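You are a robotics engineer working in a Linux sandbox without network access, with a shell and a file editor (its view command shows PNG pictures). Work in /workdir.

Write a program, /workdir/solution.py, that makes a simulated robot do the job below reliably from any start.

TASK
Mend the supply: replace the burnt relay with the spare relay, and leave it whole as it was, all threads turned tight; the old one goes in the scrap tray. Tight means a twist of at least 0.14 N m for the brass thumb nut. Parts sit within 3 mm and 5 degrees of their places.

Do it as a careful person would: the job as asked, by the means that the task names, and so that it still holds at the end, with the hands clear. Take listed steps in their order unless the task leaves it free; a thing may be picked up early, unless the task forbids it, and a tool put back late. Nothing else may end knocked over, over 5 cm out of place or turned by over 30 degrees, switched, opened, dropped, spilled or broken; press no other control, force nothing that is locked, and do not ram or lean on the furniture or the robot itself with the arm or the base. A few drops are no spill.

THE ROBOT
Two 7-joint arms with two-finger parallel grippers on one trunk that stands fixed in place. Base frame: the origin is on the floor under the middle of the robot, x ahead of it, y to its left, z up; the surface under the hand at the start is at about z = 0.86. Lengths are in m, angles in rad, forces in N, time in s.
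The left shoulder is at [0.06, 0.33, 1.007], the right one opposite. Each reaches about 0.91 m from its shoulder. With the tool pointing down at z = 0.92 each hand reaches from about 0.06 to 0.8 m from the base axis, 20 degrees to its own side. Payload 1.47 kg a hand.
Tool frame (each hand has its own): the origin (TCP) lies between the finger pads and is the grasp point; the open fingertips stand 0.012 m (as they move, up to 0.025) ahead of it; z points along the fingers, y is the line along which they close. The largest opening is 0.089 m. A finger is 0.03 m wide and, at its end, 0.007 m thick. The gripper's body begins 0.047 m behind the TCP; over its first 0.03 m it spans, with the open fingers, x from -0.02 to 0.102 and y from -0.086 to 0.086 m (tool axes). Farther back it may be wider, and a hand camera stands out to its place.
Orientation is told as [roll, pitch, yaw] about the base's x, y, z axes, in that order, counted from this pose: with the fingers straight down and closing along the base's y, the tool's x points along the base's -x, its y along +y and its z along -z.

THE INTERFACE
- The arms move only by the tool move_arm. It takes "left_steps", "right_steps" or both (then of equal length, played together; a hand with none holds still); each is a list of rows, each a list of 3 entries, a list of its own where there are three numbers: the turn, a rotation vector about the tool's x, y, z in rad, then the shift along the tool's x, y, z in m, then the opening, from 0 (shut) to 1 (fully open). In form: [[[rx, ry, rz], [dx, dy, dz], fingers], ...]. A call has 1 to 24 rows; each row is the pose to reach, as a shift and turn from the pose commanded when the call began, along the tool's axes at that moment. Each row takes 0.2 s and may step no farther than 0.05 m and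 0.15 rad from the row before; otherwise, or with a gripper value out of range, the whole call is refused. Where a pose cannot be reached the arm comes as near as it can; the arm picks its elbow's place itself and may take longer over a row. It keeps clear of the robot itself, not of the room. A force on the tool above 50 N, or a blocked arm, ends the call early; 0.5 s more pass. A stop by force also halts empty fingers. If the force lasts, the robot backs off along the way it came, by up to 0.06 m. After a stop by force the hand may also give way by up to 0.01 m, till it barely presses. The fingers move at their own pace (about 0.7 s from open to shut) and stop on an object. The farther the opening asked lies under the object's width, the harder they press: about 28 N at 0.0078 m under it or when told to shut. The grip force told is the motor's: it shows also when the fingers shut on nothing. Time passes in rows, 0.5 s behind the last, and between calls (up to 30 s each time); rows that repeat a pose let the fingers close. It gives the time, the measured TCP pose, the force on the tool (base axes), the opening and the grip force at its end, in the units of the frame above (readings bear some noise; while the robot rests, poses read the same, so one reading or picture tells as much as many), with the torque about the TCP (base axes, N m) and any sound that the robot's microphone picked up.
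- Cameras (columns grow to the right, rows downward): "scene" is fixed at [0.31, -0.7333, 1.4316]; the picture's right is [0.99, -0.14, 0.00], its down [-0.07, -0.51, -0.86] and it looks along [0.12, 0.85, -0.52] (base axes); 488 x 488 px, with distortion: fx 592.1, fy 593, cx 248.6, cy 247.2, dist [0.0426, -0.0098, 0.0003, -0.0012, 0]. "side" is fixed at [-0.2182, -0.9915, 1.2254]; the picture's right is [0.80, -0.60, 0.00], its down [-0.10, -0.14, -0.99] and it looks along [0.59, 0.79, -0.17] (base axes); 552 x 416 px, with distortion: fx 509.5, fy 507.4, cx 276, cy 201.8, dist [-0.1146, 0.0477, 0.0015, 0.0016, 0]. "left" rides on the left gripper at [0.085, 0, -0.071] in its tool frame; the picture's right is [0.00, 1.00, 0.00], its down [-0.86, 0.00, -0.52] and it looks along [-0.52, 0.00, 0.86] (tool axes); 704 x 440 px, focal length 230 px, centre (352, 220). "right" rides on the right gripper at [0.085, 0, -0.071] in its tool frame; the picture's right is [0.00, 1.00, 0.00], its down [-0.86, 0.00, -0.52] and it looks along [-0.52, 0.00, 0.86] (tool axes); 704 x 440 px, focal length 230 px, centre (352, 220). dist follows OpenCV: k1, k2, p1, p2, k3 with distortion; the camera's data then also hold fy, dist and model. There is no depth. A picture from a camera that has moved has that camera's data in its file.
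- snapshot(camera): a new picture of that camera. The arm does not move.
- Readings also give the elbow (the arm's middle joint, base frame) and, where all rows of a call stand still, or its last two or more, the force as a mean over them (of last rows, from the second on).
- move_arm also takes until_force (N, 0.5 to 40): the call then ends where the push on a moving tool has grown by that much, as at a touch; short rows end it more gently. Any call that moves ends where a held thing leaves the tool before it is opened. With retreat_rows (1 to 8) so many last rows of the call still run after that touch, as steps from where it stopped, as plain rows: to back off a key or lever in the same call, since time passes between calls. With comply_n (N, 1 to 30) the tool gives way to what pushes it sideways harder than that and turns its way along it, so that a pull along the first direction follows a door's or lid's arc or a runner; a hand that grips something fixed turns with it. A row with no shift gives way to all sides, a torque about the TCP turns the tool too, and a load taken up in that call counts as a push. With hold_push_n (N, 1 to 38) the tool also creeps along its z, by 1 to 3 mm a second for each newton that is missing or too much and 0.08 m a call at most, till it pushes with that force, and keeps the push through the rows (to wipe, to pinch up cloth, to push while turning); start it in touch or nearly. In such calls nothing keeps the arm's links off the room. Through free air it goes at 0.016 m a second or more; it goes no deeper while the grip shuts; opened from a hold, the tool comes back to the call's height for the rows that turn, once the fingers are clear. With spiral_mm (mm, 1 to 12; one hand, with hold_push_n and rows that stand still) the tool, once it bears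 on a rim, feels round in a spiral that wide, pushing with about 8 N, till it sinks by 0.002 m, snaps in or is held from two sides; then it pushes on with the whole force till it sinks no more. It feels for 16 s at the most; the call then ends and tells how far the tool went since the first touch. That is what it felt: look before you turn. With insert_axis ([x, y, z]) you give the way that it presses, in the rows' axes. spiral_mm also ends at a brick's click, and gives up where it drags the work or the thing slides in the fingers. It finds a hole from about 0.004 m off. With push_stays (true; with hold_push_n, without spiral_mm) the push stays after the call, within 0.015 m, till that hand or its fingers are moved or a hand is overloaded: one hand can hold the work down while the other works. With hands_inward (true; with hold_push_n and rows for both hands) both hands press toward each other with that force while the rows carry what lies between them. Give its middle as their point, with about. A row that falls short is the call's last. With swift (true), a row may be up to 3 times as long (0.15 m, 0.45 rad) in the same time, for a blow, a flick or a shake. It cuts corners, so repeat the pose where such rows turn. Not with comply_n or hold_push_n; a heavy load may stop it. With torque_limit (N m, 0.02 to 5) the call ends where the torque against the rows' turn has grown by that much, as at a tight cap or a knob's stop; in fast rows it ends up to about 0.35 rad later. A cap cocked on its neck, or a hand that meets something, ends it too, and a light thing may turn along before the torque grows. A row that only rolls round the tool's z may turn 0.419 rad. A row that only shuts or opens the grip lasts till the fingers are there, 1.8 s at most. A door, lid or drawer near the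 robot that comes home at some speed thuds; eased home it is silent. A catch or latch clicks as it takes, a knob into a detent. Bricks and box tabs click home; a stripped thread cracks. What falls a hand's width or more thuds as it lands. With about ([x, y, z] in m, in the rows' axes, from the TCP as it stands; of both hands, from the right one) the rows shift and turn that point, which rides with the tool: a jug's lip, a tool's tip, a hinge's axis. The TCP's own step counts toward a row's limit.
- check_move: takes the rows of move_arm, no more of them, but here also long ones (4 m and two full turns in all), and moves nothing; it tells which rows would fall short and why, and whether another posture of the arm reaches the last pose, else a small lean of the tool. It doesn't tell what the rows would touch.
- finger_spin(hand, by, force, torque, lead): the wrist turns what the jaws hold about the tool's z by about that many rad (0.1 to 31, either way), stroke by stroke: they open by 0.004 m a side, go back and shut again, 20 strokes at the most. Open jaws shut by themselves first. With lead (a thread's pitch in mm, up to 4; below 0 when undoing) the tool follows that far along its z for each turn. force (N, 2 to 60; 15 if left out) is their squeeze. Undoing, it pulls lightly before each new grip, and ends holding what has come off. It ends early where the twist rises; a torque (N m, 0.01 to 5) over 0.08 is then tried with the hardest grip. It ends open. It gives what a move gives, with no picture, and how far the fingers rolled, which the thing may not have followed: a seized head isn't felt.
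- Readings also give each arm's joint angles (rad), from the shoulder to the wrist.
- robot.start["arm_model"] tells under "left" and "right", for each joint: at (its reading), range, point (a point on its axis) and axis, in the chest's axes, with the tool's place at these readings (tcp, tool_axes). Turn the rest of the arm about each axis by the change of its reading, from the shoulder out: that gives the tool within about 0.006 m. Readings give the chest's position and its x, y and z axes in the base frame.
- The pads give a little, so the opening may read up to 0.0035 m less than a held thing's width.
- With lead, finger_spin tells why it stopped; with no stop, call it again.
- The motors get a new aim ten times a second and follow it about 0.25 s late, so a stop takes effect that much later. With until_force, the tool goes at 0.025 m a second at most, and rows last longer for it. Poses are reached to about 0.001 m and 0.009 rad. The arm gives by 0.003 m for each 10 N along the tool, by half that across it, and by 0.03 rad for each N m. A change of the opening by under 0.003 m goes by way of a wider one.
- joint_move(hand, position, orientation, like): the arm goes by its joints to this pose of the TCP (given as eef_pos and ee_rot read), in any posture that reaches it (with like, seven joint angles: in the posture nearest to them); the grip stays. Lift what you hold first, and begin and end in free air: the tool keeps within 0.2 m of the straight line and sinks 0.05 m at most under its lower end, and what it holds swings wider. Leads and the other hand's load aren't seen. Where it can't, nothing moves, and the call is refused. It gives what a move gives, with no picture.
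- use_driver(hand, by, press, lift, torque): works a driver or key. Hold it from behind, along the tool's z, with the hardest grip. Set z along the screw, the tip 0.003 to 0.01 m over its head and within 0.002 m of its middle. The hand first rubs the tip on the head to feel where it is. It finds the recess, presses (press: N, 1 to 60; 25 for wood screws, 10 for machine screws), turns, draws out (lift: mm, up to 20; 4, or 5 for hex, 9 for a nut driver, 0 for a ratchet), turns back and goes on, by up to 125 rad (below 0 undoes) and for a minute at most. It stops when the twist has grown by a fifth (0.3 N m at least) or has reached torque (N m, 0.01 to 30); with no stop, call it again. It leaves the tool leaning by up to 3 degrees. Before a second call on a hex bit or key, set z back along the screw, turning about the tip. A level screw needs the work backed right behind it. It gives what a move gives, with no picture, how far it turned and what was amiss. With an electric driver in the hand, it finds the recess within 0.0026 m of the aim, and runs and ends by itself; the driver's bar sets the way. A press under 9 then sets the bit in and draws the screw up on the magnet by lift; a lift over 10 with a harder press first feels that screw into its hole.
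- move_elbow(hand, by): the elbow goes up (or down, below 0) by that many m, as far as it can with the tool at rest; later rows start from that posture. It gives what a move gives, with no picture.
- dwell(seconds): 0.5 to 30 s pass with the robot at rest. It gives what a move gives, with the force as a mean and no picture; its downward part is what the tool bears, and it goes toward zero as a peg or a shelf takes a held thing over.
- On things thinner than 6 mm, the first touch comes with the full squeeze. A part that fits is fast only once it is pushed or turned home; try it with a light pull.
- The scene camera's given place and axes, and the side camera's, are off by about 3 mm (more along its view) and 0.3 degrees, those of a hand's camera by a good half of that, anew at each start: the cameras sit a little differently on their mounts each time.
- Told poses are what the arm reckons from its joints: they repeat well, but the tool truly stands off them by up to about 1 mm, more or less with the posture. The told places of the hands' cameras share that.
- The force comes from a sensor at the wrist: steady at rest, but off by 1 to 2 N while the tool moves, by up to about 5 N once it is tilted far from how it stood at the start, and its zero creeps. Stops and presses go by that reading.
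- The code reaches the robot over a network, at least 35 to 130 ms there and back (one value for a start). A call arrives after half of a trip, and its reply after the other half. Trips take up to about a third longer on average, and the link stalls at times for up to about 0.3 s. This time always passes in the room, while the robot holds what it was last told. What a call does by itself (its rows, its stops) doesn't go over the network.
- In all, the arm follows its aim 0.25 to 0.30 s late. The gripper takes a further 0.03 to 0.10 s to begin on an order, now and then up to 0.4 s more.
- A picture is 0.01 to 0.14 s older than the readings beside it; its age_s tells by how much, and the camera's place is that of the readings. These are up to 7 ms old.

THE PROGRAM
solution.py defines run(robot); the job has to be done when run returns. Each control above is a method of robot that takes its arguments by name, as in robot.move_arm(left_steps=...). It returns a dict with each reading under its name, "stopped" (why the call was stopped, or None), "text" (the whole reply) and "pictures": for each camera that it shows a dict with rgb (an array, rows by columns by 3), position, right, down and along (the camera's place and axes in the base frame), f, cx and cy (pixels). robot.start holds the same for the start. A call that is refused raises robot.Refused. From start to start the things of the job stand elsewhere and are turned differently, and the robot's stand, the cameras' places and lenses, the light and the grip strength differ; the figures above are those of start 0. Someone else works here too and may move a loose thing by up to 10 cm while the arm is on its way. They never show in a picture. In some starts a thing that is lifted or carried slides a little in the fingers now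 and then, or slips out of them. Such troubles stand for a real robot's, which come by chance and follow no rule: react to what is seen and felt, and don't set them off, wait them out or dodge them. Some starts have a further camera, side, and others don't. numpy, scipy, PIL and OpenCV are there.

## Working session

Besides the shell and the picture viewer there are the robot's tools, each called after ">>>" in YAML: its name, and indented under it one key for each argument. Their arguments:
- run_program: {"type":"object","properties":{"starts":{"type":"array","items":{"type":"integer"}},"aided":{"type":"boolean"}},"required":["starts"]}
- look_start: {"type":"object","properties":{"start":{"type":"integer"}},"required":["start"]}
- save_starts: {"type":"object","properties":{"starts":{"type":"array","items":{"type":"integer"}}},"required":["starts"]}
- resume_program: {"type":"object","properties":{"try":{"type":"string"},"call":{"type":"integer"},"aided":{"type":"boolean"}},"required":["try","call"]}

Start 0 reads:
clock: 0.0
left_eef_pos: [0.3714, 0.1251, 1.1647]
left_ee_rot: [0.001, -0.002, 0.002]
left_ft_force: [0.0, 0.0, 0.0]
left_moment: [0.0, 0.0, 0.0]
left_gripper_width: 0.0888
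left_gripper_force: 0.1
left_joint angles: [0.81, -0.307, -0.176, 1.778, -0.056, 1.667, -2.505]
left_elbow: [0.04, 0.365, 1.302]
right_eef_pos: [0.3338, -0.2049, 1.171]
right_ee_rot: [0.0, -0.001, -0.002]
right_ft_force: [0.0, 0.0, 0.0]
right_moment: [0.0, 0.0, 0.0]
right_gripper_width: 0.0888
right_gripper_force: 0.1
right_joint angles: [1.203, -0.625, -0.461, 1.923, -0.269, 1.782, -2.379]
right_elbow: [0.0339, -0.4631, 1.2722]
chest position: [-0.0, -0.0002, 1.0069]
chest axes: [[1.0, -0.0002, 0.0], [0.0002, 1.0, 0.0], [0.0, 0.0, 1.0]]
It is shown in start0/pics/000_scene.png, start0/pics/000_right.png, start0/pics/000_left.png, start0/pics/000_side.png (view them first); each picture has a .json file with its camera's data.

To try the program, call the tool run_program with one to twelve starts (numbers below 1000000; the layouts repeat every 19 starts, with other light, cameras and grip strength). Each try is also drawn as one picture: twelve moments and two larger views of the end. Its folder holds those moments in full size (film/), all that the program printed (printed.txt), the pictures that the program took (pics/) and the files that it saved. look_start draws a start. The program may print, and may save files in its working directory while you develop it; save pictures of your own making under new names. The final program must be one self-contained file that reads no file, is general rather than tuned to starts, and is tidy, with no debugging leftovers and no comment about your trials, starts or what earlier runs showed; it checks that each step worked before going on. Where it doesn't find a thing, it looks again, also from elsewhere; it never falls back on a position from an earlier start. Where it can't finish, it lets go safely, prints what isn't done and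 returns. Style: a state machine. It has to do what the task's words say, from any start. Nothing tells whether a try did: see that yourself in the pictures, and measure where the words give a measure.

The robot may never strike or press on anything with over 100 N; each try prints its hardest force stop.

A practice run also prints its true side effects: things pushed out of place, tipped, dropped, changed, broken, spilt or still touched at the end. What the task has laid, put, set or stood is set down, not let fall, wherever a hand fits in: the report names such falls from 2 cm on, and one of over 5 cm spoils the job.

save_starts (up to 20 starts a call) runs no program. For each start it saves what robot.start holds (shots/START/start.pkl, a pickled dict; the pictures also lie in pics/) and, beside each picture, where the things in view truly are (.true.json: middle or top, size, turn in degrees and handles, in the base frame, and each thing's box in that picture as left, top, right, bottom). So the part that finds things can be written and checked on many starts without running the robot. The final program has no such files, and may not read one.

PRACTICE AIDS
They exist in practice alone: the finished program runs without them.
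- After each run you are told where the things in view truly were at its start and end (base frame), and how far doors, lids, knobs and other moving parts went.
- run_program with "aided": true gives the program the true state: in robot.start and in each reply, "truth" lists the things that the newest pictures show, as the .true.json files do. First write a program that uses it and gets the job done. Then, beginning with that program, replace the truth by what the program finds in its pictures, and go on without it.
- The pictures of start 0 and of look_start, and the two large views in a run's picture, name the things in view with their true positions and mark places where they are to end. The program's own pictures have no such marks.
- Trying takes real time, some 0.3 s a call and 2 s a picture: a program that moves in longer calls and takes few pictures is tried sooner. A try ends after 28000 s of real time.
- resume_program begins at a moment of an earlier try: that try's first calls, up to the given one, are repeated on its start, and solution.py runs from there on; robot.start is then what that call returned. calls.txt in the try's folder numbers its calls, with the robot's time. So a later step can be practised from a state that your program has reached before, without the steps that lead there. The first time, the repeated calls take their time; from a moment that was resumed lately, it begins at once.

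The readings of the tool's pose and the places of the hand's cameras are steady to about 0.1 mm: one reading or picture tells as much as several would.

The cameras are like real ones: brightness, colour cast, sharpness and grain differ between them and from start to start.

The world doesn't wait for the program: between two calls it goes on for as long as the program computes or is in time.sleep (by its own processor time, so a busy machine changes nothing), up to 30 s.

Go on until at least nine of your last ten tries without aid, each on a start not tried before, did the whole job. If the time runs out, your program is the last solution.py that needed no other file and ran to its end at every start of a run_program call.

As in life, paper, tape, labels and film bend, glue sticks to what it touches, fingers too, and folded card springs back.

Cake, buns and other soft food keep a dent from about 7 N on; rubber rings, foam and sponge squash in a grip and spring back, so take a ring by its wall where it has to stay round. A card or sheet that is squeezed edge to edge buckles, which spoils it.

```bash
cd /workdir; ls -laR . | head -50; nproc; free -g; python3 -c "import cv2, scipy, numpy; print(cv2.__version__, scipy.__version__, numpy.__version__)"
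```

```text
.:
total 16
drwxr-xr-x  4 agent agent 4096 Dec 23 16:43 .
drwxr-xr-x 22 root  root  4096 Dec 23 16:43 ..
drwxr-xr-x  2 agent agent 4096 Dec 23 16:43 pics
drwxr-xr-x  3 agent agent 4096 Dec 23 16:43 start0

./pics:
total 8
drwxr-xr-x 2 agent agent 4096 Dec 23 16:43 .
drwxr-xr-x 4 agent agent 4096 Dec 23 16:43 ..

./start0:
total 12
drwxr-xr-x 3 agent agent 4096 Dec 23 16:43 .
drwxr-xr-x 4 agent agent 4096 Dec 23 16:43 ..
drwxr-xr-x 2 agent agent 4096 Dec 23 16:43 pics

./start0/pics:
total 1400
drwxr-xr-x 2 agent agent   4096 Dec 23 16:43 .
drwxr-xr-x 3 agent agent   4096 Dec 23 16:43 ..
-rw-r--r-- 1 agent agent    196 Jan  1  1970 000_left.json
-rw-r--r-- 1 agent agent 464433 Jan  1  1970 000_left.png
-rw-r--r-- 1 agent agent    195 Jan  1  1970 000_right.json
-rw-r--r-- 1 agent agent 353397 Jan  1  1970 000_right.png
-rw-r--r-- 1 agent agent    272 Jan  1  1970 000_scene.json
-rw-r--r-- 1 agent agent 302102 Jan  1  1970 000_scene.png
-rw-r--r-- 1 agent agent    276 Jan  1  1970 000_side.json
-rw-r--r-- 1 agent agent 281385 Jan  1  1970 000_side.png
2
               total        used        free      shared  buff/cache   available
Mem:               3           0           3           0           0           3
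Swap:              0           0           0
4.12.0 1.16.1 2.3.5
```

View /workdir/start0/pics/000_scene.png

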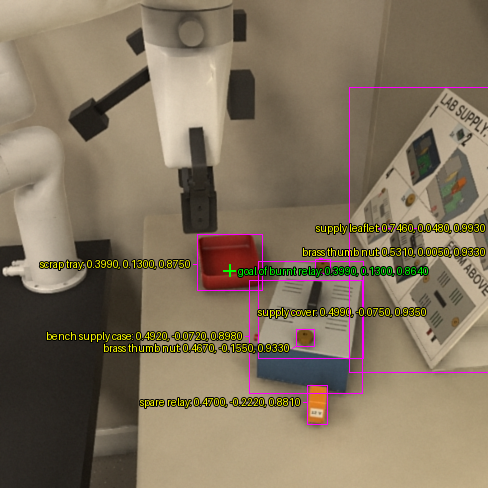

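View /workdir/start0/pics/000_right.png

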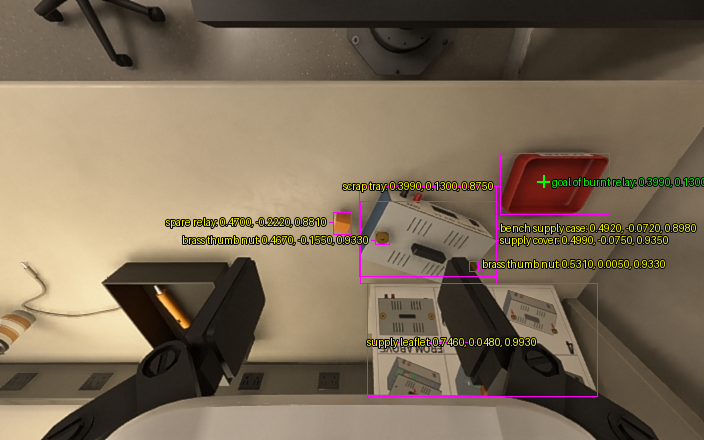

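View /workdir/start0/pics/000_left.png

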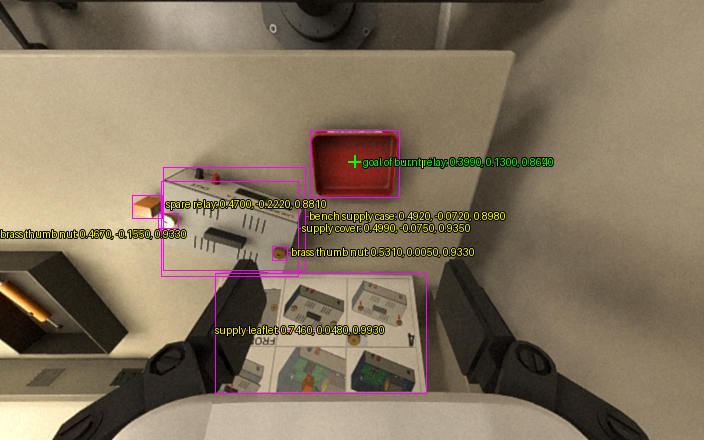

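View /workdir/start0/pics/000_side.png

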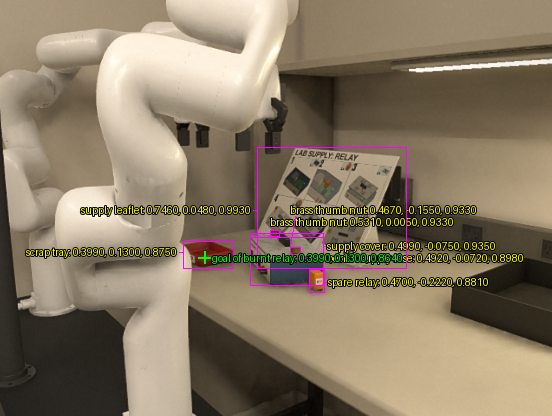

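>>> save_starts:
  starts: [0,1,2,3,4,5,6,7,8,9,10,11,12,13,14,15,16,17,18]

```text
shots/0: start.pkl, pics/000_scene.true.json, pics/000_right.true.json, pics/000_left.true.json, pics/000_side.true.json
shots/1: start.pkl, pics/000_scene.true.json, pics/000_right.true.json, pics/000_left.true.json, pics/000_side.true.json
shots/2: start.pkl, pics/000_scene.true.json, pics/000_right.true.json, pics/000_left.true.json, pics/000_side.true.json
shots/3: start.pkl, pics/000_scene.true.json, pics/000_right.true.json, pics/000_left.true.json, pics/000_side.true.json
shots/4: start.pkl, pics/000_scene.true.json, pics/000_right.true.json, pics/000_left.true.json, pics/000_side.true.json
shots/5: start.pkl, pics/000_scene.true.json, pics/000_right.true.json, pics/000_left.true.json, pics/000_side.true.json
shots/6: start.pkl, pics/000_scene.true.json, pics/000_right.true.json, pics/000_left.true.json, pics/000_side.true.json
shots/7: start.pkl, pics/000_scene.true.json, pics/000_right.true.json, pics/000_left.true.json, pics/000_side.true.json
shots/8: start.pkl, pics/000_scene.true.json, pics/000_right.true.json, pics/000_left.true.json, pics/000_side.true.json
shots/9: start.pkl, pics/000_scene.true.json, pics/000_right.true.json, pics/000_left.true.json, pics/000_side.true.json
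shots/10: start.pkl, pics/000_scene.true.json, pics/000_right.true.json, pics/000_left.true.json, pics/000_side.true.json
shots/11: start.pkl, pics/000_scene.true.json, pics/000_right.true.json, pics/000_left.true.json, pics/000_side.true.json
shots/12: start.pkl, pics/000_scene.true.json, pics/000_right.true.json, pics/000_left.true.json, pics/000_side.true.json
shots/13: start.pkl, pics/000_scene.true.json, pics/000_right.true.json, pics/000_left.true.json, pics/000_side.true.json
shots/14: start.pkl, pics/000_scene.true.json, pics/000_right.true.json, pics/000_left.true.json, pics/000_side.true.json
shots/15: start.pkl, pics/000_scene.true.json, pics/000_right.true.json, pics/000_left.true.json, pics/000_side.true.json
shots/16: start.pkl, pics/000_scene.true.json, pics/000_right.true.json, pics/000_left.true.json, pics/000_side.true.json
shots/17: start.pkl, pics/000_scene.true.json, pics/000_right.true.json, pics/000_left.true.json, pics/000_side.true.json
shots/18: start.pkl, pics/000_scene.true.json, pics/000_right.true.json, pics/000_left.true.json, pics/000_side.true.json
```

```bash
cd /workdir; cat start0/pics/*.json; ls -R shots | head -40; pip list 2>/dev/null | head -50
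```

```text
{"position": [0.2857, 0.1239, 1.2352], "right": [-0.0005, 1.0, 0.0018], "down": [0.8557, -0.0005, 0.5174], "along": [0.5174, 0.0018, -0.8557], "f": 229.8, "cx": 352.0, "cy": 220.0, "age_s": 0.032}{"position": [0.2486, -0.2039, 1.242], "right": [0.0019, 1.0, 0.001], "down": [0.8558, -0.0021, 0.5174], "along": [0.5174, -0.0001, -0.8558], "f": 229.8, "cx": 352.0, "cy": 220.0, "age_s": 0.033}{"position": [0.31, -0.7333, 1.4316], "right": [0.9905, -0.1378, 0.0], "down": [-0.0711, -0.511, -0.8566], "along": [0.118, 0.8484, -0.516], "f": 592.1, "cx": 248.6, "cy": 247.2, "fy": 593.0, "dist": [0.0426, -0.0098, 0.0003, -0.0012, 0], "model": "radial", "age_s": 0.02}{"position": [-0.2182, -0.9915, 1.2254], "right": [0.7981, -0.6025, 0.0], "down": [-0.1024, -0.1357, -0.9854], "along": [0.5937, 0.7865, -0.17], "f": 509.5, "cx": 276.0, "cy": 201.8, "fy": 507.4, "dist": [-0.1146, 0.0477, 0.0015, 0.0016, 0], "model": "radial", "age_s": 0.014}shots:
0
1
10
11
12
13
14
15
16
17
18
2
3
4
5
6
7
8
9

shots/0:
pics
start.pkl

shots/0/pics:
000_left.json
000_left.png
000_left.true.json
000_right.json
000_right.png
000_right.true.json
000_scene.json
000_scene.png
000_scene.true.json
000_side.json
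000_side.png
000_side.true.json

shots/1:
```

```bash
cd /workdir; cat shots/0/pics/000_scene.true.json; echo; python3 -c "
import pickle
d=pickle.load(open('shots/0/start.pkl','rb'))
for k,v in d.items():
    if k=='pictures':
        for c,p in v.items(): print(c,{kk:(vv if kk!='rgb' else vv.shape) for kk,vv in p.items()})
    else: print(k,v)
"
```

```text
{"time_s": 0.0, "things": [{"name": "bench supply case", "centre": [0.492, -0.072, 0.898], "size": [0.2, 0.136, 0.077], "yaw": -112.0, "tilt": 0, "foot_top_z": [0.86, 0.937], "box": [249, 280, 362, 393]}, {"name": "supply cover", "centre": [0.499, -0.075, 0.935], "size": [0.2, 0.12, 0.023], "yaw": -112.0, "tilt": 0, "foot_top_z": [0.924, 0.947], "box": [258, 261, 363, 358]}, {"name": "spare relay", "centre": [0.47, -0.222, 0.881], "size": [0.021, 0.028, 0.042], "yaw": 164.0, "tilt": 0, "foot_top_z": [0.86, 0.901], "box": [307, 385, 327, 424]}, {"name": "brass thumb nut", "centre": [0.531, 0.005, 0.933], "size": [0.022, 0.022, 0.013], "yaw": -112.0, "tilt": 0, "foot_top_z": [0.927, 0.94], "box": [315, 259, 330, 273]}, {"name": "brass thumb nut", "centre": [0.467, -0.155, 0.933], "size": [0.022, 0.022, 0.013], "yaw": -112.0, "tilt": 0, "foot_top_z": [0.927, 0.94], "box": [296, 329, 314, 346]}, {"name": "scrap", "top": [0.399, 0.13, 0.864], "size": [0.124, 0.094], "yaw": -90.0}, {"name": "scrap tray", "centre": [0.399, 0.13, 0.875], "size": [0.13, 0.1, 0.03], "yaw": -90.0, "tilt": 0, "foot_top_z": [0.86, 0.89], "box": [197, 234, 262, 290]}, {"name": "supply leaflet", "centre": [0.746, 0.048, 0.993], "size": [0.42, 0.193, 0.265], "yaw": -91.0, "tilt": 0, "foot_top_z": [0.86, 1.125], "box": [349, 87, 497, 372]}]}
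stopped None
text clock: 0.0
left_eef_pos: [0.3714, 0.1251, 1.1647]
left_ee_rot: [0.001, -0.002, 0.002]
left_ft_force: [0.0, 0.0, 0.0]
left_moment: [0.0, 0.0, 0.0]
left_gripper_width: 0.0888
left_gripper_force: 0.1
left_joint angles: [0.81, -0.307, -0.176, 1.778, -0.056, 1.667, -2.505]
left_elbow: [0.04, 0.365, 1.302]
right_eef_pos: [0.3338, -0.2049, 1.171]
right_ee_rot: [0.0, -0.001, -0.002]
right_ft_force: [0.0, 0.0, 0.0]
right_moment: [0.0, 0.0, 0.0]
right_gripper_width: 0.0888
right_gripper_force: 0.1
right_joint angles: [1.203, -0.625, -0.461, 1.923, -0.269, 1.782, -2.379]
right_elbow: [0.0339, -0.4631, 1.2722]
chest position: [-0.0, -0.0002, 1.0069]
chest axes: [[1.0, -0.0002, 0.0], [0.0002, 1.0, 0.0], [0.0, 0.0, 1.0]]
clock 0.0
left_eef_pos [0.3714, 0.1251, 1.1647]
left_ee_rot [0.001, -0.002, 0.002]
left_ft_force [0.0, 0.0, 0.0]
left_moment [0.0, 0.0, 0.0]
left_gripper_width 0.0888
left_gripper_force 0.1
left_joint angles [0.81, -0.307, -0.176, 1.778, -0.056, 1.667, -2.505]
left_elbow [0.04, 0.365, 1.302]
right_eef_pos [0.3338, -0.2049, 1.171]
right_ee_rot [0.0, -0.001, -0.002]
right_ft_force [0.0, 0.0, 0.0]
right_moment [0.0, 0.0, 0.0]
right_gripper_width 0.0888
right_gripper_force 0.1
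right_joint angles [1.203, -0.625, -0.461, 1.923, -0.269, 1.782, -2.379]
right_elbow [0.0339, -0.4631, 1.2722]
chest position [-0.0, -0.0002, 1.0069]
chest axes [[1.0, -0.0002, 0.0], [0.0002, 1.0, 0.0], [0.0, 0.0, 1.0]]
scene {'position': array([ 0.31  , -0.7333,  1.4316]), 'right': array([ 0.9905, -0.1378,  0.    ]), 'down': array([-0.0711, -0.511 , -0.8566]), 'along': array([ 0.118 ,  0.8484, -0.516 ]), 'f': 592.1, 'cx': 248.6, 'cy': 247.2, 'fy': 593.0, 'dist': array([ 0.0426, -0.0098,  0.0003, -0.0012,  0.    ]), 'model': 'radial', 'age_s': 0.02, 'rgb': (488, 488, 3)}
right {'position': array([ 0.2486, -0.2039,  1.242 ]), 'right': array([0.0019, 1.    , 0.001 ]), 'down': array([ 0.8558, -0.0021,  0.5174]), 'along': array([ 5.174e-01, -1.000e-04, -8.558e-01]), 'f': 229.8, 'cx': 352.0, 'cy': 220.0, 'age_s': 0.033, 'rgb': (440, 704, 3)}
left {'position': array([0.2857, 0.1239, 1.2352]), 'right': array([-5.0e-04,  1.0e+00,  1.8e-03]), 'down': array([ 8.557e-01, -5.000e-04,  5.174e-01]), 'along': array([ 0.5174,  0.0018, -0.8557]), 'f': 229.8, 'cx': 352.0, 'cy': 220.0, 'age_s': 0.032, 'rgb': (440, 704, 3)}
side {'position': array([-0.2182, -0.9915,  1.2254]), 'right': array([ 0.7981, -0.6025,  0.    ]), 'down': array([-0.1024, -0.1357, -0.9854]), 'along': array([ 0.5937,  0.7865, -0.17  ]), 'f': 509.5, 'cx': 276.0, 'cy': 201.8, 'fy': 507.4, 'dist': array([-0.1146,  0.0477,  0.0015,  0.0016,  0.    ]), 'model': 'radial', 'age_s': 0.014, 'rgb': (416, 552, 3)}
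arm_model {'left': {'at': [0.81018, -0.3077, -0.17645, 1.77867, -0.05533, 1.66627, -2.50367], 'range': [[-3.05433, 3.05433], [-2.02458, 2.05949], [-3.05433, 3.05433], [-0.05236, 3.15905], [-3.05433, 3.05433], [-1.65806, 3.10669], [-3.05433, 3.05433]], 'point': [[0.06, 0.33, 0.0], [0.06, 0.33, 0.0], [-0.0012, 0.3943, 0.2792], [0.0395, 0.365, 0.2949], [0.3101, 0.17, 0.4045], [0.3101, 0.17, 0.4045], [0.3714, 0.125, 0.3075]], 'axis': [[0.0, 0.0, -1.0], [0.7244, 0.6894, 0.0], [0.2088, -0.2194, -0.953], [0.5978, 0.7999, -0.0532], [-0.8004, 0.5918, -0.0951], [0.5944, 0.8042, 0.0019], [-0.0009, -0.0017, 1.0]], 'slides': [False, False, False, False, False, False, False], 'tcp': [0.3715, 0.1252, 0.1577], 'tool_axes': [[-1.0, -0.0014, -0.0009], [-0.0014, 1.0, 0.0017], [0.0009, 0.0017, -1.0]]}, 'right': {'at': [1.20306, -0.62465, -0.46042, 1.9237, -0.26913, 1.7825, -2.37836], 'range': [[-3.05433, 3.05433], [-2.02458, 2.05949], [-3.05433, 3.05433], [-0.05236, 3.15905], [-3.05433, 3.05433], [-1.65806, 3.10669], [-3.05433, 3.05433]], 'point': [[0.06, -0.33, 0.0], [0.06, -0.33, 0.0], [-0.0016, -0.4899, 0.2377], [0.0339, -0.4627, 0.2652], [0.2788, -0.2573, 0.4106], [0.2788, -0.2573, 0.4106], [0.3338, -0.2047, 0.3136]], 'axis': [[0.0, 0.0, 1.0], [-0.9331, 0.3595, 0.0], [-0.2103, -0.5458, 0.8111], [-0.7064, 0.6584, 0.2599], [0.7069, 0.6751, 0.2113], [-0.6907, 0.7232, 0.0], [0.0009, 0.0008, -1.0]], 'slides': [False, False, False, False, False, False, False], 'tcp': [0.334, -0.2046, 0.1638], 'tool_axes': [[-1.0, 0.0008, -0.0009], [0.0008, 1.0, 0.0008], [0.0009, 0.0008, -1.0]]}}
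```

```bash
cd /workdir; python3 -c "
import json,glob
for s in range(19):
    print('---',s)
    seen={}
    for f in sorted(glob.glob(f'shots/{s}/pics/*.true.json')):
        d=json.load(open(f))
        if isinstance(d,dict): d=d.get('things',d)
        for t in d:
            k=json.dumps({a:b for a,b in t.items() if a not in('box',)})
            seen.setdefault(k,[]).append(f.split('_')[-1].split('.')[0])
    if s<3:
      for k,v in seen.items(): print(k,v)
"
```

```text
--- 0
{"name": "bench supply case", "centre": [0.492, -0.072, 0.898], "size": [0.2, 0.136, 0.077], "yaw": -112.0, "tilt": 0, "foot_top_z": [0.86, 0.937]} ['left', 'right', 'scene', 'side']
{"name": "supply cover", "centre": [0.499, -0.075, 0.935], "size": [0.2, 0.12, 0.023], "yaw": -112.0, "tilt": 0, "foot_top_z": [0.924, 0.947]} ['left', 'right', 'scene', 'side']
{"name": "spare relay", "centre": [0.47, -0.222, 0.881], "size": [0.021, 0.028, 0.042], "yaw": 164.0, "tilt": 0, "foot_top_z": [0.86, 0.901]} ['left', 'right', 'scene', 'side']
{"name": "brass thumb nut", "centre": [0.531, 0.005, 0.933], "size": [0.022, 0.022, 0.013], "yaw": -112.0, "tilt": 0, "foot_top_z": [0.927, 0.94]} ['left', 'right', 'scene', 'side']
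{"name": "brass thumb nut", "centre": [0.467, -0.155, 0.933], "size": [0.022, 0.022, 0.013], "yaw": -112.0, "tilt": 0, "foot_top_z": [0.927, 0.94]} ['left', 'right', 'scene', 'side']
{"name": "scrap", "top": [0.399, 0.13, 0.864], "size": [0.124, 0.094], "yaw": -90.0} ['left', 'right', 'scene', 'side']
{"name": "scrap tray", "centre": [0.399, 0.13, 0.875], "size": [0.13, 0.1, 0.03], "yaw": -90.0, "tilt": 0, "foot_top_z": [0.86, 0.89]} ['left', 'right', 'scene', 'side']
{"name": "supply leaflet", "centre": [0.746, 0.048, 0.993], "size": [0.42, 0.193, 0.265], "yaw": -91.0, "tilt": 0, "foot_top_z": [0.86, 1.125]} ['left', 'right', 'scene', 'side']
--- 1
{"name": "bench supply case", "centre": [0.553, 0.047, 0.898], "size": [0.2, 0.136, 0.077], "yaw": -97.0, "tilt": 0, "foot_top_z": [0.86, 0.937]} ['left', 'right', 'scene', 'side']
{"name": "supply cover", "centre": [0.561, 0.046, 0.935], "size": [0.2, 0.12, 0.023], "yaw": -97.0, "tilt": 0, "foot_top_z": [0.924, 0.947]} ['left', 'right', 'scene', 'side']
{"name": "spare relay", "centre": [0.547, 0.198, 0.881], "size": [0.021, 0.028, 0.042], "yaw": -158.0, "tilt": 0, "foot_top_z": [0.86, 0.901]} ['left', 'right', 'scene', 'side']
{"name": "brass thumb nut", "centre": [0.571, 0.132, 0.933], "size": [0.022, 0.022, 0.013], "yaw": -97.0, "tilt": 0, "foot_top_z": [0.927, 0.94]} ['left', 'right', 'scene', 'side']
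{"name": "brass thumb nut", "centre": [0.551, -0.039, 0.933], "size": [0.022, 0.022, 0.013], "yaw": -97.0, "tilt": 0, "foot_top_z": [0.927, 0.94]} ['left', 'right', 'scene', 'side']
{"name": "scrap", "top": [0.449, 0.33, 0.864], "size": [0.124, 0.094], "yaw": -90.0} ['left', 'right', 'scene', 'side']
{"name": "scrap tray", "centre": [0.449, 0.33, 0.875], "size": [0.13, 0.1, 0.03], "yaw": -90.0, "tilt": 0, "foot_top_z": [0.86, 0.89]} ['left', 'right', 'scene', 'side']
--- 2
{"name": "bench supply case", "centre": [0.64, -0.042, 0.898], "size": [0.2, 0.136, 0.077], "yaw": -104.0, "tilt": 0, "foot_top_z": [0.86, 0.937]} ['left', 'right', 'scene', 'side']
{"name": "supply cover", "centre": [0.647, -0.044, 0.935], "size": [0.2, 0.12, 0.023], "yaw": -104.0, "tilt": 0, "foot_top_z": [0.924, 0.947]} ['left', 'right', 'scene', 'side']
{"name": "spare relay", "centre": [0.674, -0.328, 0.881], "size": [0.021, 0.028, 0.042], "yaw": -143.0, "tilt": 0, "foot_top_z": [0.86, 0.901]} ['left', 'right', 'scene', 'side']
{"name": "brass thumb nut", "centre": [0.668, 0.039, 0.933], "size": [0.022, 0.022, 0.013], "yaw": -104.0, "tilt": 0, "foot_top_z": [0.927, 0.94]} ['left', 'right', 'scene', 'side']
{"name": "brass thumb nut", "centre": [0.627, -0.128, 0.933], "size": [0.022, 0.022, 0.013], "yaw": -104.0, "tilt": 0, "foot_top_z": [0.927, 0.94]} ['left', 'right', 'scene', 'side']
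{"name": "burnt relay", "centre": [0.639, -0.079, 0.894], "size": [0.021, 0.028, 0.042], "yaw": -104.0, "tilt": 0, "foot_top_z": [0.874, 0.915]} ['left', 'right', 'scene', 'side']
{"name": "scrap", "top": [0.599, 0.18, 0.864], "size": [0.124, 0.094], "yaw": -90.0} ['left', 'right', 'scene', 'side']
{"name": "scrap tray", "centre": [0.599, 0.18, 0.875], "size": [0.13, 0.1, 0.03], "yaw": -90.0, "tilt": 0, "foot_top_z": [0.86, 0.89]} ['left', 'right', 'scene', 'side']
--- 3
--- 4
--- 5
--- 6
--- 7
--- 8
--- 9
--- 10
--- 11
--- 12
--- 13
--- 14
--- 15
--- 16
--- 17
--- 18
```

```bash
cd /workdir; python3 -c "
import json,glob,pickle
for s in range(19):
    print('---',s, sorted(f.split('_')[-1].split('.')[0] for f in glob.glob(f'shots/{s}/pics/*.true.json')))
    seen={}
    for f in sorted(glob.glob(f'shots/{s}/pics/*.true.json')):
        d=json.load(open(f))['things']
        for t in d:
            k=(t['name'],tuple(t.get('centre',t.get('top'))),tuple(t['size']),t['yaw'])
            seen.setdefault(k,[]).append(f.split('_')[-1][:2])
    for k,v in seen.items():
        if k[0] not in('scrap',): print('  ',*k,','.join(v))
    d=pickle.load(open(f'shots/{s}/start.pkl','rb'))
    print('  L',d['left_eef_pos'],'R',d['right_eef_pos'],'scene',d['pictures']['scene']['position'],d['pictures']['scene']['rgb'].shape,d['pictures']['left']['rgb'].shape,d['pictures']['left']['f'], d['chest position'])
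"
```

```text
--- 0 ['left', 'right', 'scene', 'side']
   bench supply case (0.492, -0.072, 0.898) (0.2, 0.136, 0.077) -112.0 le,ri,sc,si
   supply cover (0.499, -0.075, 0.935) (0.2, 0.12, 0.023) -112.0 le,ri,sc,si
   spare relay (0.47, -0.222, 0.881) (0.021, 0.028, 0.042) 164.0 le,ri,sc,si
   brass thumb nut (0.531, 0.005, 0.933) (0.022, 0.022, 0.013) -112.0 le,ri,sc,si
   brass thumb nut (0.467, -0.155, 0.933) (0.022, 0.022, 0.013) -112.0 le,ri,sc,si
   scrap tray (0.399, 0.13, 0.875) (0.13, 0.1, 0.03) -90.0 le,ri,sc,si
   supply leaflet (0.746, 0.048, 0.993) (0.42, 0.193, 0.265) -91.0 le,ri,sc,si
  L [0.3714, 0.1251, 1.1647] R [0.3338, -0.2049, 1.171] scene [ 0.31   -0.7333  1.4316] (488, 488, 3) (440, 704, 3) 229.8 [-0.0, -0.0002, 1.0069]
--- 1 ['left', 'right', 'scene', 'side']
   bench supply case (0.553, 0.047, 0.898) (0.2, 0.136, 0.077) -97.0 le,ri,sc,si
   supply cover (0.561, 0.046, 0.935) (0.2, 0.12, 0.023) -97.0 le,ri,sc,si
   spare relay (0.547, 0.198, 0.881) (0.021, 0.028, 0.042) -158.0 le,ri,sc,si
   brass thumb nut (0.571, 0.132, 0.933) (0.022, 0.022, 0.013) -97.0 le,ri,sc,si
   brass thumb nut (0.551, -0.039, 0.933) (0.022, 0.022, 0.013) -97.0 le,ri,sc,si
   scrap tray (0.449, 0.33, 0.875) (0.13, 0.1, 0.03) -90.0 le,ri,sc,si
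  L [0.3371, 0.1993, 1.1411] R [0.3822, -0.0855, 1.2107] scene [ 0.5833 -0.4803  1.558 ] (488, 488, 3) (440, 704, 3) 229.8 [0.0001, 0.0001, 1.0069]
--- 2 ['left', 'right', 'scene', 'side']
   bench supply case (0.64, -0.042, 0.898) (0.2, 0.136, 0.077) -104.0 le,ri,sc,si
   supply cover (0.647, -0.044, 0.935) (0.2, 0.12, 0.023) -104.0 le,ri,sc,si
   spare relay (0.674, -0.328, 0.881) (0.021, 0.028, 0.042) -143.0 le,ri,sc,si
   brass thumb nut (0.668, 0.039, 0.933) (0.022, 0.022, 0.013) -104.0 le,ri,sc,si
   brass thumb nut (0.627, -0.128, 0.933) (0.022, 0.022, 0.013) -104.0 le,ri,sc,si
   burnt relay (0.639, -0.079, 0.894) (0.021, 0.028, 0.042) -104.0 le,ri,sc,si
   scrap tray (0.599, 0.18, 0.875) (0.13, 0.1, 0.03) -90.0 le,ri,sc,si
  L [0.3809, 0.0912, 1.1753] R [0.3409, -0.1926, 1.205] scene [0.3188 0.4183 1.7608] (488, 488, 3) (440, 704, 3) 229.8 [0.0001, 0.0, 1.007]
--- 3 ['left', 'right', 'scene', 'side']
   bench supply case (0.584, 0.032, 0.898) (0.2, 0.136, 0.077) -85.0 le,ri,sc,si
   supply cover (0.592, 0.033, 0.935) (0.2, 0.12, 0.023) -85.0 le,ri,sc,si
   spare relay (0.607, -0.161, 0.881) (0.021, 0.028, 0.042) 65.0 le,ri,sc,si
   brass thumb nut (0.585, 0.118, 0.933) (0.022, 0.022, 0.013) -85.0 le,ri,sc,si
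   brass thumb nut (0.599, -0.053, 0.933) (0.022, 0.022, 0.013) -85.0 le,ri,sc,si
   scrap tray (0.549, 0.28, 0.875) (0.13, 0.1, 0.03) -90.0 le,ri,sc,si
  L [0.335, 0.2018, 1.2092] R [0.3625, -0.1485, 1.1635] scene [ 0.4537 -0.51    1.5714] (488, 488, 3) (440, 704, 3) 229.8 [0.0, -0.0, 1.0068]
--- 4 ['left', 'right', 'scene', 'side']
   bench supply case (0.611, -0.101, 0.898) (0.2, 0.136, 0.077) -84.0 le,ri,sc,si
   supply cover (0.618, -0.1, 0.935) (0.2, 0.12, 0.023) -84.0 le,ri,sc,si
   spare relay (0.393, 0.01, 0.881) (0.021, 0.028, 0.042) 107.0 le,ri,sc,si
   brass thumb nut (0.609, -0.015, 0.933) (0.022, 0.022, 0.013) -84.0 le,ri,sc,si
   brass thumb nut (0.628, -0.186, 0.933) (0.022, 0.022, 0.013) -84.0 le,ri,sc,si
   scrap tray (0.499, 0.28, 0.875) (0.13, 0.1, 0.03) -90.0 le,ri,sc,si
  L [0.372, 0.1231, 1.1601] R [0.3574, -0.1596, 1.2205] scene [ 0.0514 -0.8168  1.7125] (488, 488, 3) (440, 704, 3) 229.8 [0.0001, -0.0001, 1.007]
--- 5 ['left', 'right', 'scene', 'side']
   bench supply case (0.542, -0.014, 0.898) (0.2, 0.136, 0.077) -27.0 le,ri,sc,si
   supply cover (0.545, -0.007, 0.935) (0.2, 0.12, 0.023) -27.0 le,ri,sc,si
   spare relay (0.525, -0.222, 0.881) (0.021, 0.028, 0.042) -124.0 le,ri,sc,si
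   brass thumb nut (0.469, 0.032, 0.933) (0.022, 0.022, 0.013) -27.0 le,ri,sc,si
   brass thumb nut (0.622, -0.046, 0.933) (0.022, 0.022, 0.013) -27.0 le,ri,sc,si
   burnt relay (0.577, -0.023, 0.894) (0.021, 0.028, 0.042) -27.0 le,ri,sc,si
   scrap tray (0.499, 0.23, 0.875) (0.13, 0.1, 0.03) -90.0 le,ri,sc,si
  L [0.3643, 0.1436, 1.1309] R [0.3665, -0.1372, 1.1279] scene [ 0.3203 -0.6746  1.9192] (488, 488, 3) (440, 704, 3) 229.8 [-0.0002, -0.0002, 1.0069]
--- 6 ['left', 'right', 'scene', 'side']
   bench supply case (0.57, -0.106, 0.898) (0.2, 0.136, 0.077) -116.0 le,ri,sc,si
   supply cover (0.577, -0.109, 0.935) (0.2, 0.12, 0.023) -116.0 le,ri,sc,si
   spare relay (0.608, -0.345, 0.881) (0.021, 0.028, 0.042) 156.0 le,ri,sc,si
   brass thumb nut (0.614, -0.032, 0.933) (0.022, 0.022, 0.013) -116.0 le,ri,sc,si
   brass thumb nut (0.54, -0.187, 0.933) (0.022, 0.022, 0.013) -116.0 le,ri,sc,si
   scrap tray (0.549, 0.13, 0.875) (0.13, 0.1, 0.03) -90.0 le,ri,sc,si
  L [0.3185, 0.04, 1.1399] R [0.3047, -0.2464, 1.2002] scene [ 0.3119 -0.6202  1.5833] (488, 488, 3) (440, 704, 3) 229.8 [0.0, 0.0, 1.0069]
--- 7 ['left', 'right', 'scene', 'side']
   bench supply case (0.561, -0.022, 0.898) (0.2, 0.136, 0.077) -74.0 le,ri,sc,si
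   supply cover (0.569, -0.02, 0.935) (0.2, 0.12, 0.023) -74.0 le,ri,sc,si
   spare relay (0.6, -0.184, 0.881) (0.021, 0.028, 0.042) 15.0 le,ri,sc,si
   brass thumb nut (0.546, 0.063, 0.933) (0.022, 0.022, 0.013) -74.0 le,ri,sc,si
   brass thumb nut (0.592, -0.103, 0.933) (0.022, 0.022, 0.013) -74.0 le,ri,sc,si
   scrap tray (0.499, 0.18, 0.875) (0.13, 0.1, 0.03) -90.0 le,ri,sc,si
  L [0.3654, 0.1396, 1.1303] R [0.3693, -0.13, 1.2199] scene [ 0.2285 -0.8     1.7588] (488, 488, 3) (440, 704, 3) 229.8 [0.0, 0.0002, 1.0071]
--- 8 ['left', 'right', 'scene', 'side']
   bench supply case (0.496, -0.17, 0.898) (0.2, 0.136, 0.077) -103.0 le,ri,sc,si
   supply cover (0.504, -0.172, 0.935) (0.2, 0.12, 0.023) -103.0 le,ri,sc,si
   spare relay (0.47, -0.367, 0.881) (0.021, 0.028, 0.042) 94.0 le,ri,sc,si
   brass thumb nut (0.523, -0.088, 0.933) (0.022, 0.022, 0.013) -103.0 le,ri,sc,si
   brass thumb nut (0.484, -0.256, 0.933) (0.022, 0.022, 0.013) -103.0 le,ri,sc,si
   scrap tray (0.449, 0.13, 0.875) (0.13, 0.1, 0.03) -90.0 le,ri,sc,si
  L [0.32, 0.0123, 1.1915] R [0.3783, -0.3978, 1.1786] scene [ 0.0081 -0.6133  1.5077] (488, 488, 3) (440, 704, 3) 229.8 [0.0, 0.0, 1.0071]
--- 9 ['left', 'right', 'scene', 'side']
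   bench supply case (0.507, -0.177, 0.898) (0.2, 0.136, 0.077) -81.0 le,ri,sc,si
   supply cover (0.515, -0.176, 0.935) (0.2, 0.12, 0.023) -81.0 le,ri,sc,si
   spare relay (0.462, -0.324, 0.881) (0.021, 0.028, 0.042) -24.0 le,ri,sc,si
   brass thumb nut (0.501, -0.091, 0.933) (0.022, 0.022, 0.013) -81.0 le,ri,sc,si
   brass thumb nut (0.529, -0.261, 0.933) (0.022, 0.022, 0.013) -81.0 le,ri,sc,si
   burnt relay (0.521, -0.211, 0.894) (0.021, 0.028, 0.042) -81.0 le,ri,sc,si
   scrap tray (0.498, 0.06, 0.875) (0.13, 0.1, 0.03) 106.0 le,ri,sc,si
  L [0.3178, 0.0396, 1.1551] R [0.3033, -0.2485, 1.1816] scene [0.3105 0.4122 1.7356] (488, 488, 3) (440, 704, 3) 229.8 [-0.0001, -0.0001, 1.007]
--- 10 ['left', 'right', 'scene', 'side']
   bench supply case (0.452, 0.062, 0.898) (0.2, 0.136, 0.077) -22.0 le,ri,sc,si
   supply cover (0.455, 0.069, 0.935) (0.2, 0.12, 0.023) -22.0 le,ri,sc,si
   spare relay (0.34, -0.177, 0.881) (0.021, 0.028, 0.042) 102.0 le,ri,sc,si
   brass thumb nut (0.376, 0.101, 0.933) (0.022, 0.022, 0.013) -22.0 le,ri,sc,si
   brass thumb nut (0.535, 0.037, 0.933) (0.022, 0.022, 0.013) -22.0 le,ri,sc,si
   scrap tray (0.399, 0.28, 0.875) (0.13, 0.1, 0.03) -90.0 le,ri,sc,si
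  L [0.3188, 0.2277, 1.1732] R [0.3162, -0.0519, 1.2247] scene [ 0.5376 -0.8881  1.732 ] (488, 488, 3) (440, 704, 3) 229.8 [0.0, 0.0, 1.007]
--- 11 ['left', 'right', 'scene', 'side']
   bench supply case (0.591, -0.087, 0.898) (0.2, 0.136, 0.077) -110.0 le,ri,sc,si
   supply cover (0.598, -0.09, 0.935) (0.2, 0.12, 0.023) -110.0 le,ri,sc,si
   spare relay (0.731, -0.086, 0.881) (0.021, 0.028, 0.042) -69.0 le,ri,sc,si
   brass thumb nut (0.628, -0.009, 0.933) (0.022, 0.022, 0.013) -110.0 le,ri,sc,si
   brass thumb nut (0.568, -0.171, 0.933) (0.022, 0.022, 0.013) -110.0 le,ri,sc,si
   scrap tray (0.689, 0.184, 0.875) (0.13, 0.1, 0.03) -20.0 le,ri,sc,si
  L [0.3658, 0.1408, 1.1323] R [0.3332, -0.2064, 1.2197] scene [ 0.371  -0.4822  1.6569] (488, 488, 3) (440, 704, 3) 229.8 [-0.0002, 0.0, 1.0071]
--- 12 ['left', 'right', 'scene', 'side']
   bench supply case (0.645, 0.107, 0.898) (0.2, 0.136, 0.077) -105.0 le,ri,sc,si
   supply cover (0.653, 0.105, 0.935) (0.2, 0.12, 0.023) -105.0 le,ri,sc,si
   spare relay (0.628, -0.198, 0.881) (0.021, 0.028, 0.042) -42.0 le,ri,sc,si
   brass thumb nut (0.675, 0.188, 0.933) (0.022, 0.022, 0.013) -105.0 le,ri,sc,si
   brass thumb nut (0.631, 0.022, 0.933) (0.022, 0.022, 0.013) -105.0 le,ri,sc,si
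   scrap tray (0.549, 0.33, 0.875) (0.13, 0.1, 0.03) -90.0 le,ri,sc,si
  L [0.3504, 0.1753, 1.1345] R [0.373, -0.1204, 1.1888] scene [ 0.6014 -0.5408  1.6119] (488, 488, 3) (440, 704, 3) 229.8 [0.0001, -0.0001, 1.0071]
--- 13 ['left', 'right', 'scene', 'side']
   bench supply case (0.581, -0.181, 0.898) (0.2, 0.136, 0.077) -113.0 le,ri,sc,si
   supply cover (0.589, -0.184, 0.935) (0.2, 0.12, 0.023) -113.0 le,ri,sc,si
   spare relay (0.434, -0.319, 0.881) (0.021, 0.028, 0.042) -94.0 le,ri,sc,si
   brass thumb nut (0.622, -0.105, 0.933) (0.022, 0.022, 0.013) -113.0 le,ri,sc,si
   brass thumb nut (0.555, -0.263, 0.933) (0.022, 0.022, 0.013) -113.0 le,ri,sc,si
   scrap tray (0.499, 0.13, 0.875) (0.13, 0.1, 0.03) -90.0 le,ri,sc,si
  L [0.3199, 0.0231, 1.1703] R [0.3244, -0.2191, 1.2166] scene [ 0.8266 -0.9036  1.864 ] (488, 488, 3) (440, 704, 3) 229.8 [-0.0001, -0.0001, 1.0071]
--- 14 ['left', 'right', 'scene', 'side']
   bench supply case (0.503, 0.03, 0.898) (0.2, 0.136, 0.077) -68.0 le,ri,sc,si
   supply cover (0.51, 0.033, 0.935) (0.2, 0.12, 0.023) -68.0 le,ri,sc,si
   spare relay (0.492, -0.117, 0.881) (0.021, 0.028, 0.042) 98.0 le,ri,sc,si
   brass thumb nut (0.479, 0.113, 0.933) (0.022, 0.022, 0.013) -68.0 le,ri,sc,si
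   brass thumb nut (0.542, -0.047, 0.933) (0.022, 0.022, 0.013) -68.0 le,ri,sc,si
   burnt relay (0.523, 0.0, 0.894) (0.021, 0.028, 0.042) -68.0 le,ri,sc,si
   scrap tray (0.449, 0.23, 0.875) (0.13, 0.1, 0.03) -90.0 le,ri,sc,si
  L [0.3532, 0.1692, 1.1424] R [0.3815, -0.0869, 1.1707] scene [ 0.289  -0.516   1.5835] (488, 488, 3) (440, 704, 3) 229.8 [-0.0001, -0.0, 1.0069]
--- 15 ['left', 'right', 'scene', 'side']
   bench supply case (0.465, -0.158, 0.898) (0.2, 0.136, 0.077) -51.0 le,ri,sc,si
   supply cover (0.471, -0.153, 0.935) (0.2, 0.12, 0.023) -51.0 le,ri,sc,si
   spare relay (0.433, -0.361, 0.881) (0.021, 0.028, 0.042) -58.0 le,ri,sc,si
   brass thumb nut (0.417, -0.086, 0.933) (0.022, 0.022, 0.013) -51.0 le,ri,sc,si
   brass thumb nut (0.526, -0.219, 0.933) (0.022, 0.022, 0.013) -51.0 le,ri,sc,si
   burnt relay (0.494, -0.181, 0.894) (0.021, 0.028, 0.042) -51.0 le,ri,sc,si
   scrap tray (0.449, 0.13, 0.875) (0.13, 0.1, 0.03) -90.0 le,ri,sc,si
   supply leaflet (0.818, 0.019, 0.993) (0.42, 0.193, 0.265) -99.0 le,ri,sc,si
  L [0.3902, 0.0308, 1.095] R [0.3799, -0.2642, 1.1291] scene [ 0.8064 -0.6087  1.6607] (488, 488, 3) (440, 704, 3) 229.8 [-0.0001, -0.0, 1.0071]
--- 16 ['left', 'right', 'scene', 'side']
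   bench supply case (0.528, 0.025, 0.898) (0.2, 0.136, 0.077) -60.0 le,ri,sc,si
   supply cover (0.535, 0.029, 0.935) (0.2, 0.12, 0.023) -60.0 le,ri,sc,si
   spare relay (0.619, -0.222, 0.881) (0.021, 0.028, 0.042) -117.0 le,ri,sc,si
   brass thumb nut (0.492, 0.103, 0.933) (0.022, 0.022, 0.013) -60.0 le,ri,sc,si
   brass thumb nut (0.577, -0.046, 0.933) (0.022, 0.022, 0.013) -60.0 le,ri,sc,si
   burnt relay (0.552, -0.003, 0.894) (0.021, 0.028, 0.042) -60.0 le,ri,sc,si
   scrap tray (0.499, 0.33, 0.875) (0.13, 0.1, 0.03) -90.0 le,ri,sc,si
  L [0.3357, 0.2013, 1.1239] R [0.357, -0.1608, 1.1949] scene [ 0.3693 -1.1514  2.0231] (488, 488, 3) (440, 704, 3) 229.8 [-0.0, 0.0001, 1.0071]
--- 17 ['left', 'right', 'scene', 'side']
   bench supply case (0.543, -0.058, 0.898) (0.2, 0.136, 0.077) -111.0 le,ri,sc,si
   supply cover (0.55, -0.061, 0.935) (0.2, 0.12, 0.023) -111.0 le,ri,sc,si
   spare relay (0.579, -0.277, 0.881) (0.021, 0.028, 0.042) -13.0 le,ri,sc,si
   brass thumb nut (0.581, 0.019, 0.933) (0.022, 0.022, 0.013) -111.0 le,ri,sc,si
   brass thumb nut (0.519, -0.142, 0.933) (0.022, 0.022, 0.013) -111.0 le,ri,sc,si
   burnt relay (0.537, -0.095, 0.894) (0.021, 0.028, 0.042) -111.0 le,ri,sc,si
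   scrap tray (0.499, 0.23, 0.875) (0.13, 0.1, 0.03) -90.0 le,ri,sc,si
  L [0.3618, 0.1514, 1.132] R [0.3495, -0.1764, 1.139] scene [ 0.8842 -0.5746  1.5578] (488, 488, 3) (440, 704, 3) 229.8 [-0.0001, 0.0001, 1.0069]
--- 18 ['left', 'right', 'scene', 'side']
   bench supply case (0.48, -0.033, 0.898) (0.2, 0.136, 0.077) -80.0 le,ri,sc,si
   supply cover (0.488, -0.031, 0.935) (0.2, 0.12, 0.023) -80.0 le,ri,sc,si
   spare relay (0.418, -0.2, 0.881) (0.021, 0.028, 0.042) 167.0 le,ri,sc,si
   brass thumb nut (0.473, 0.053, 0.933) (0.022, 0.022, 0.013) -80.0 le,ri,sc,si
   brass thumb nut (0.503, -0.116, 0.933) (0.022, 0.022, 0.013) -80.0 le,ri,sc,si
   burnt relay (0.494, -0.067, 0.894) (0.021, 0.028, 0.042) -80.0 le,ri,sc,si
   scrap tray (0.399, 0.18, 0.875) (0.13, 0.1, 0.03) -90.0 le,ri,sc,si
  L [0.375, 0.113, 1.2043] R [0.3588, -0.157, 1.1352] scene [ 0.6911 -0.401   1.6588] (488, 488, 3) (440, 704, 3) 229.8 [-0.0001, -0.0, 1.007]
```

```bash
cd /workdir; mkdir -p v; python3 -c "
from PIL import Image
import pickle
ims=[]
W=Image.new('RGB',(400*5,400*4))
for s in range(19):
    d=pickle.load(open(f'shots/{s}/start.pkl','rb'))
    im=Image.fromarray(d['pictures']['scene']['rgb']);im.thumbnail((400,400))
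    W.paste(im,(400*(s%5),400*(s//5)))
W.save('v/scenes.png')
"
```

```text
(no output)
```

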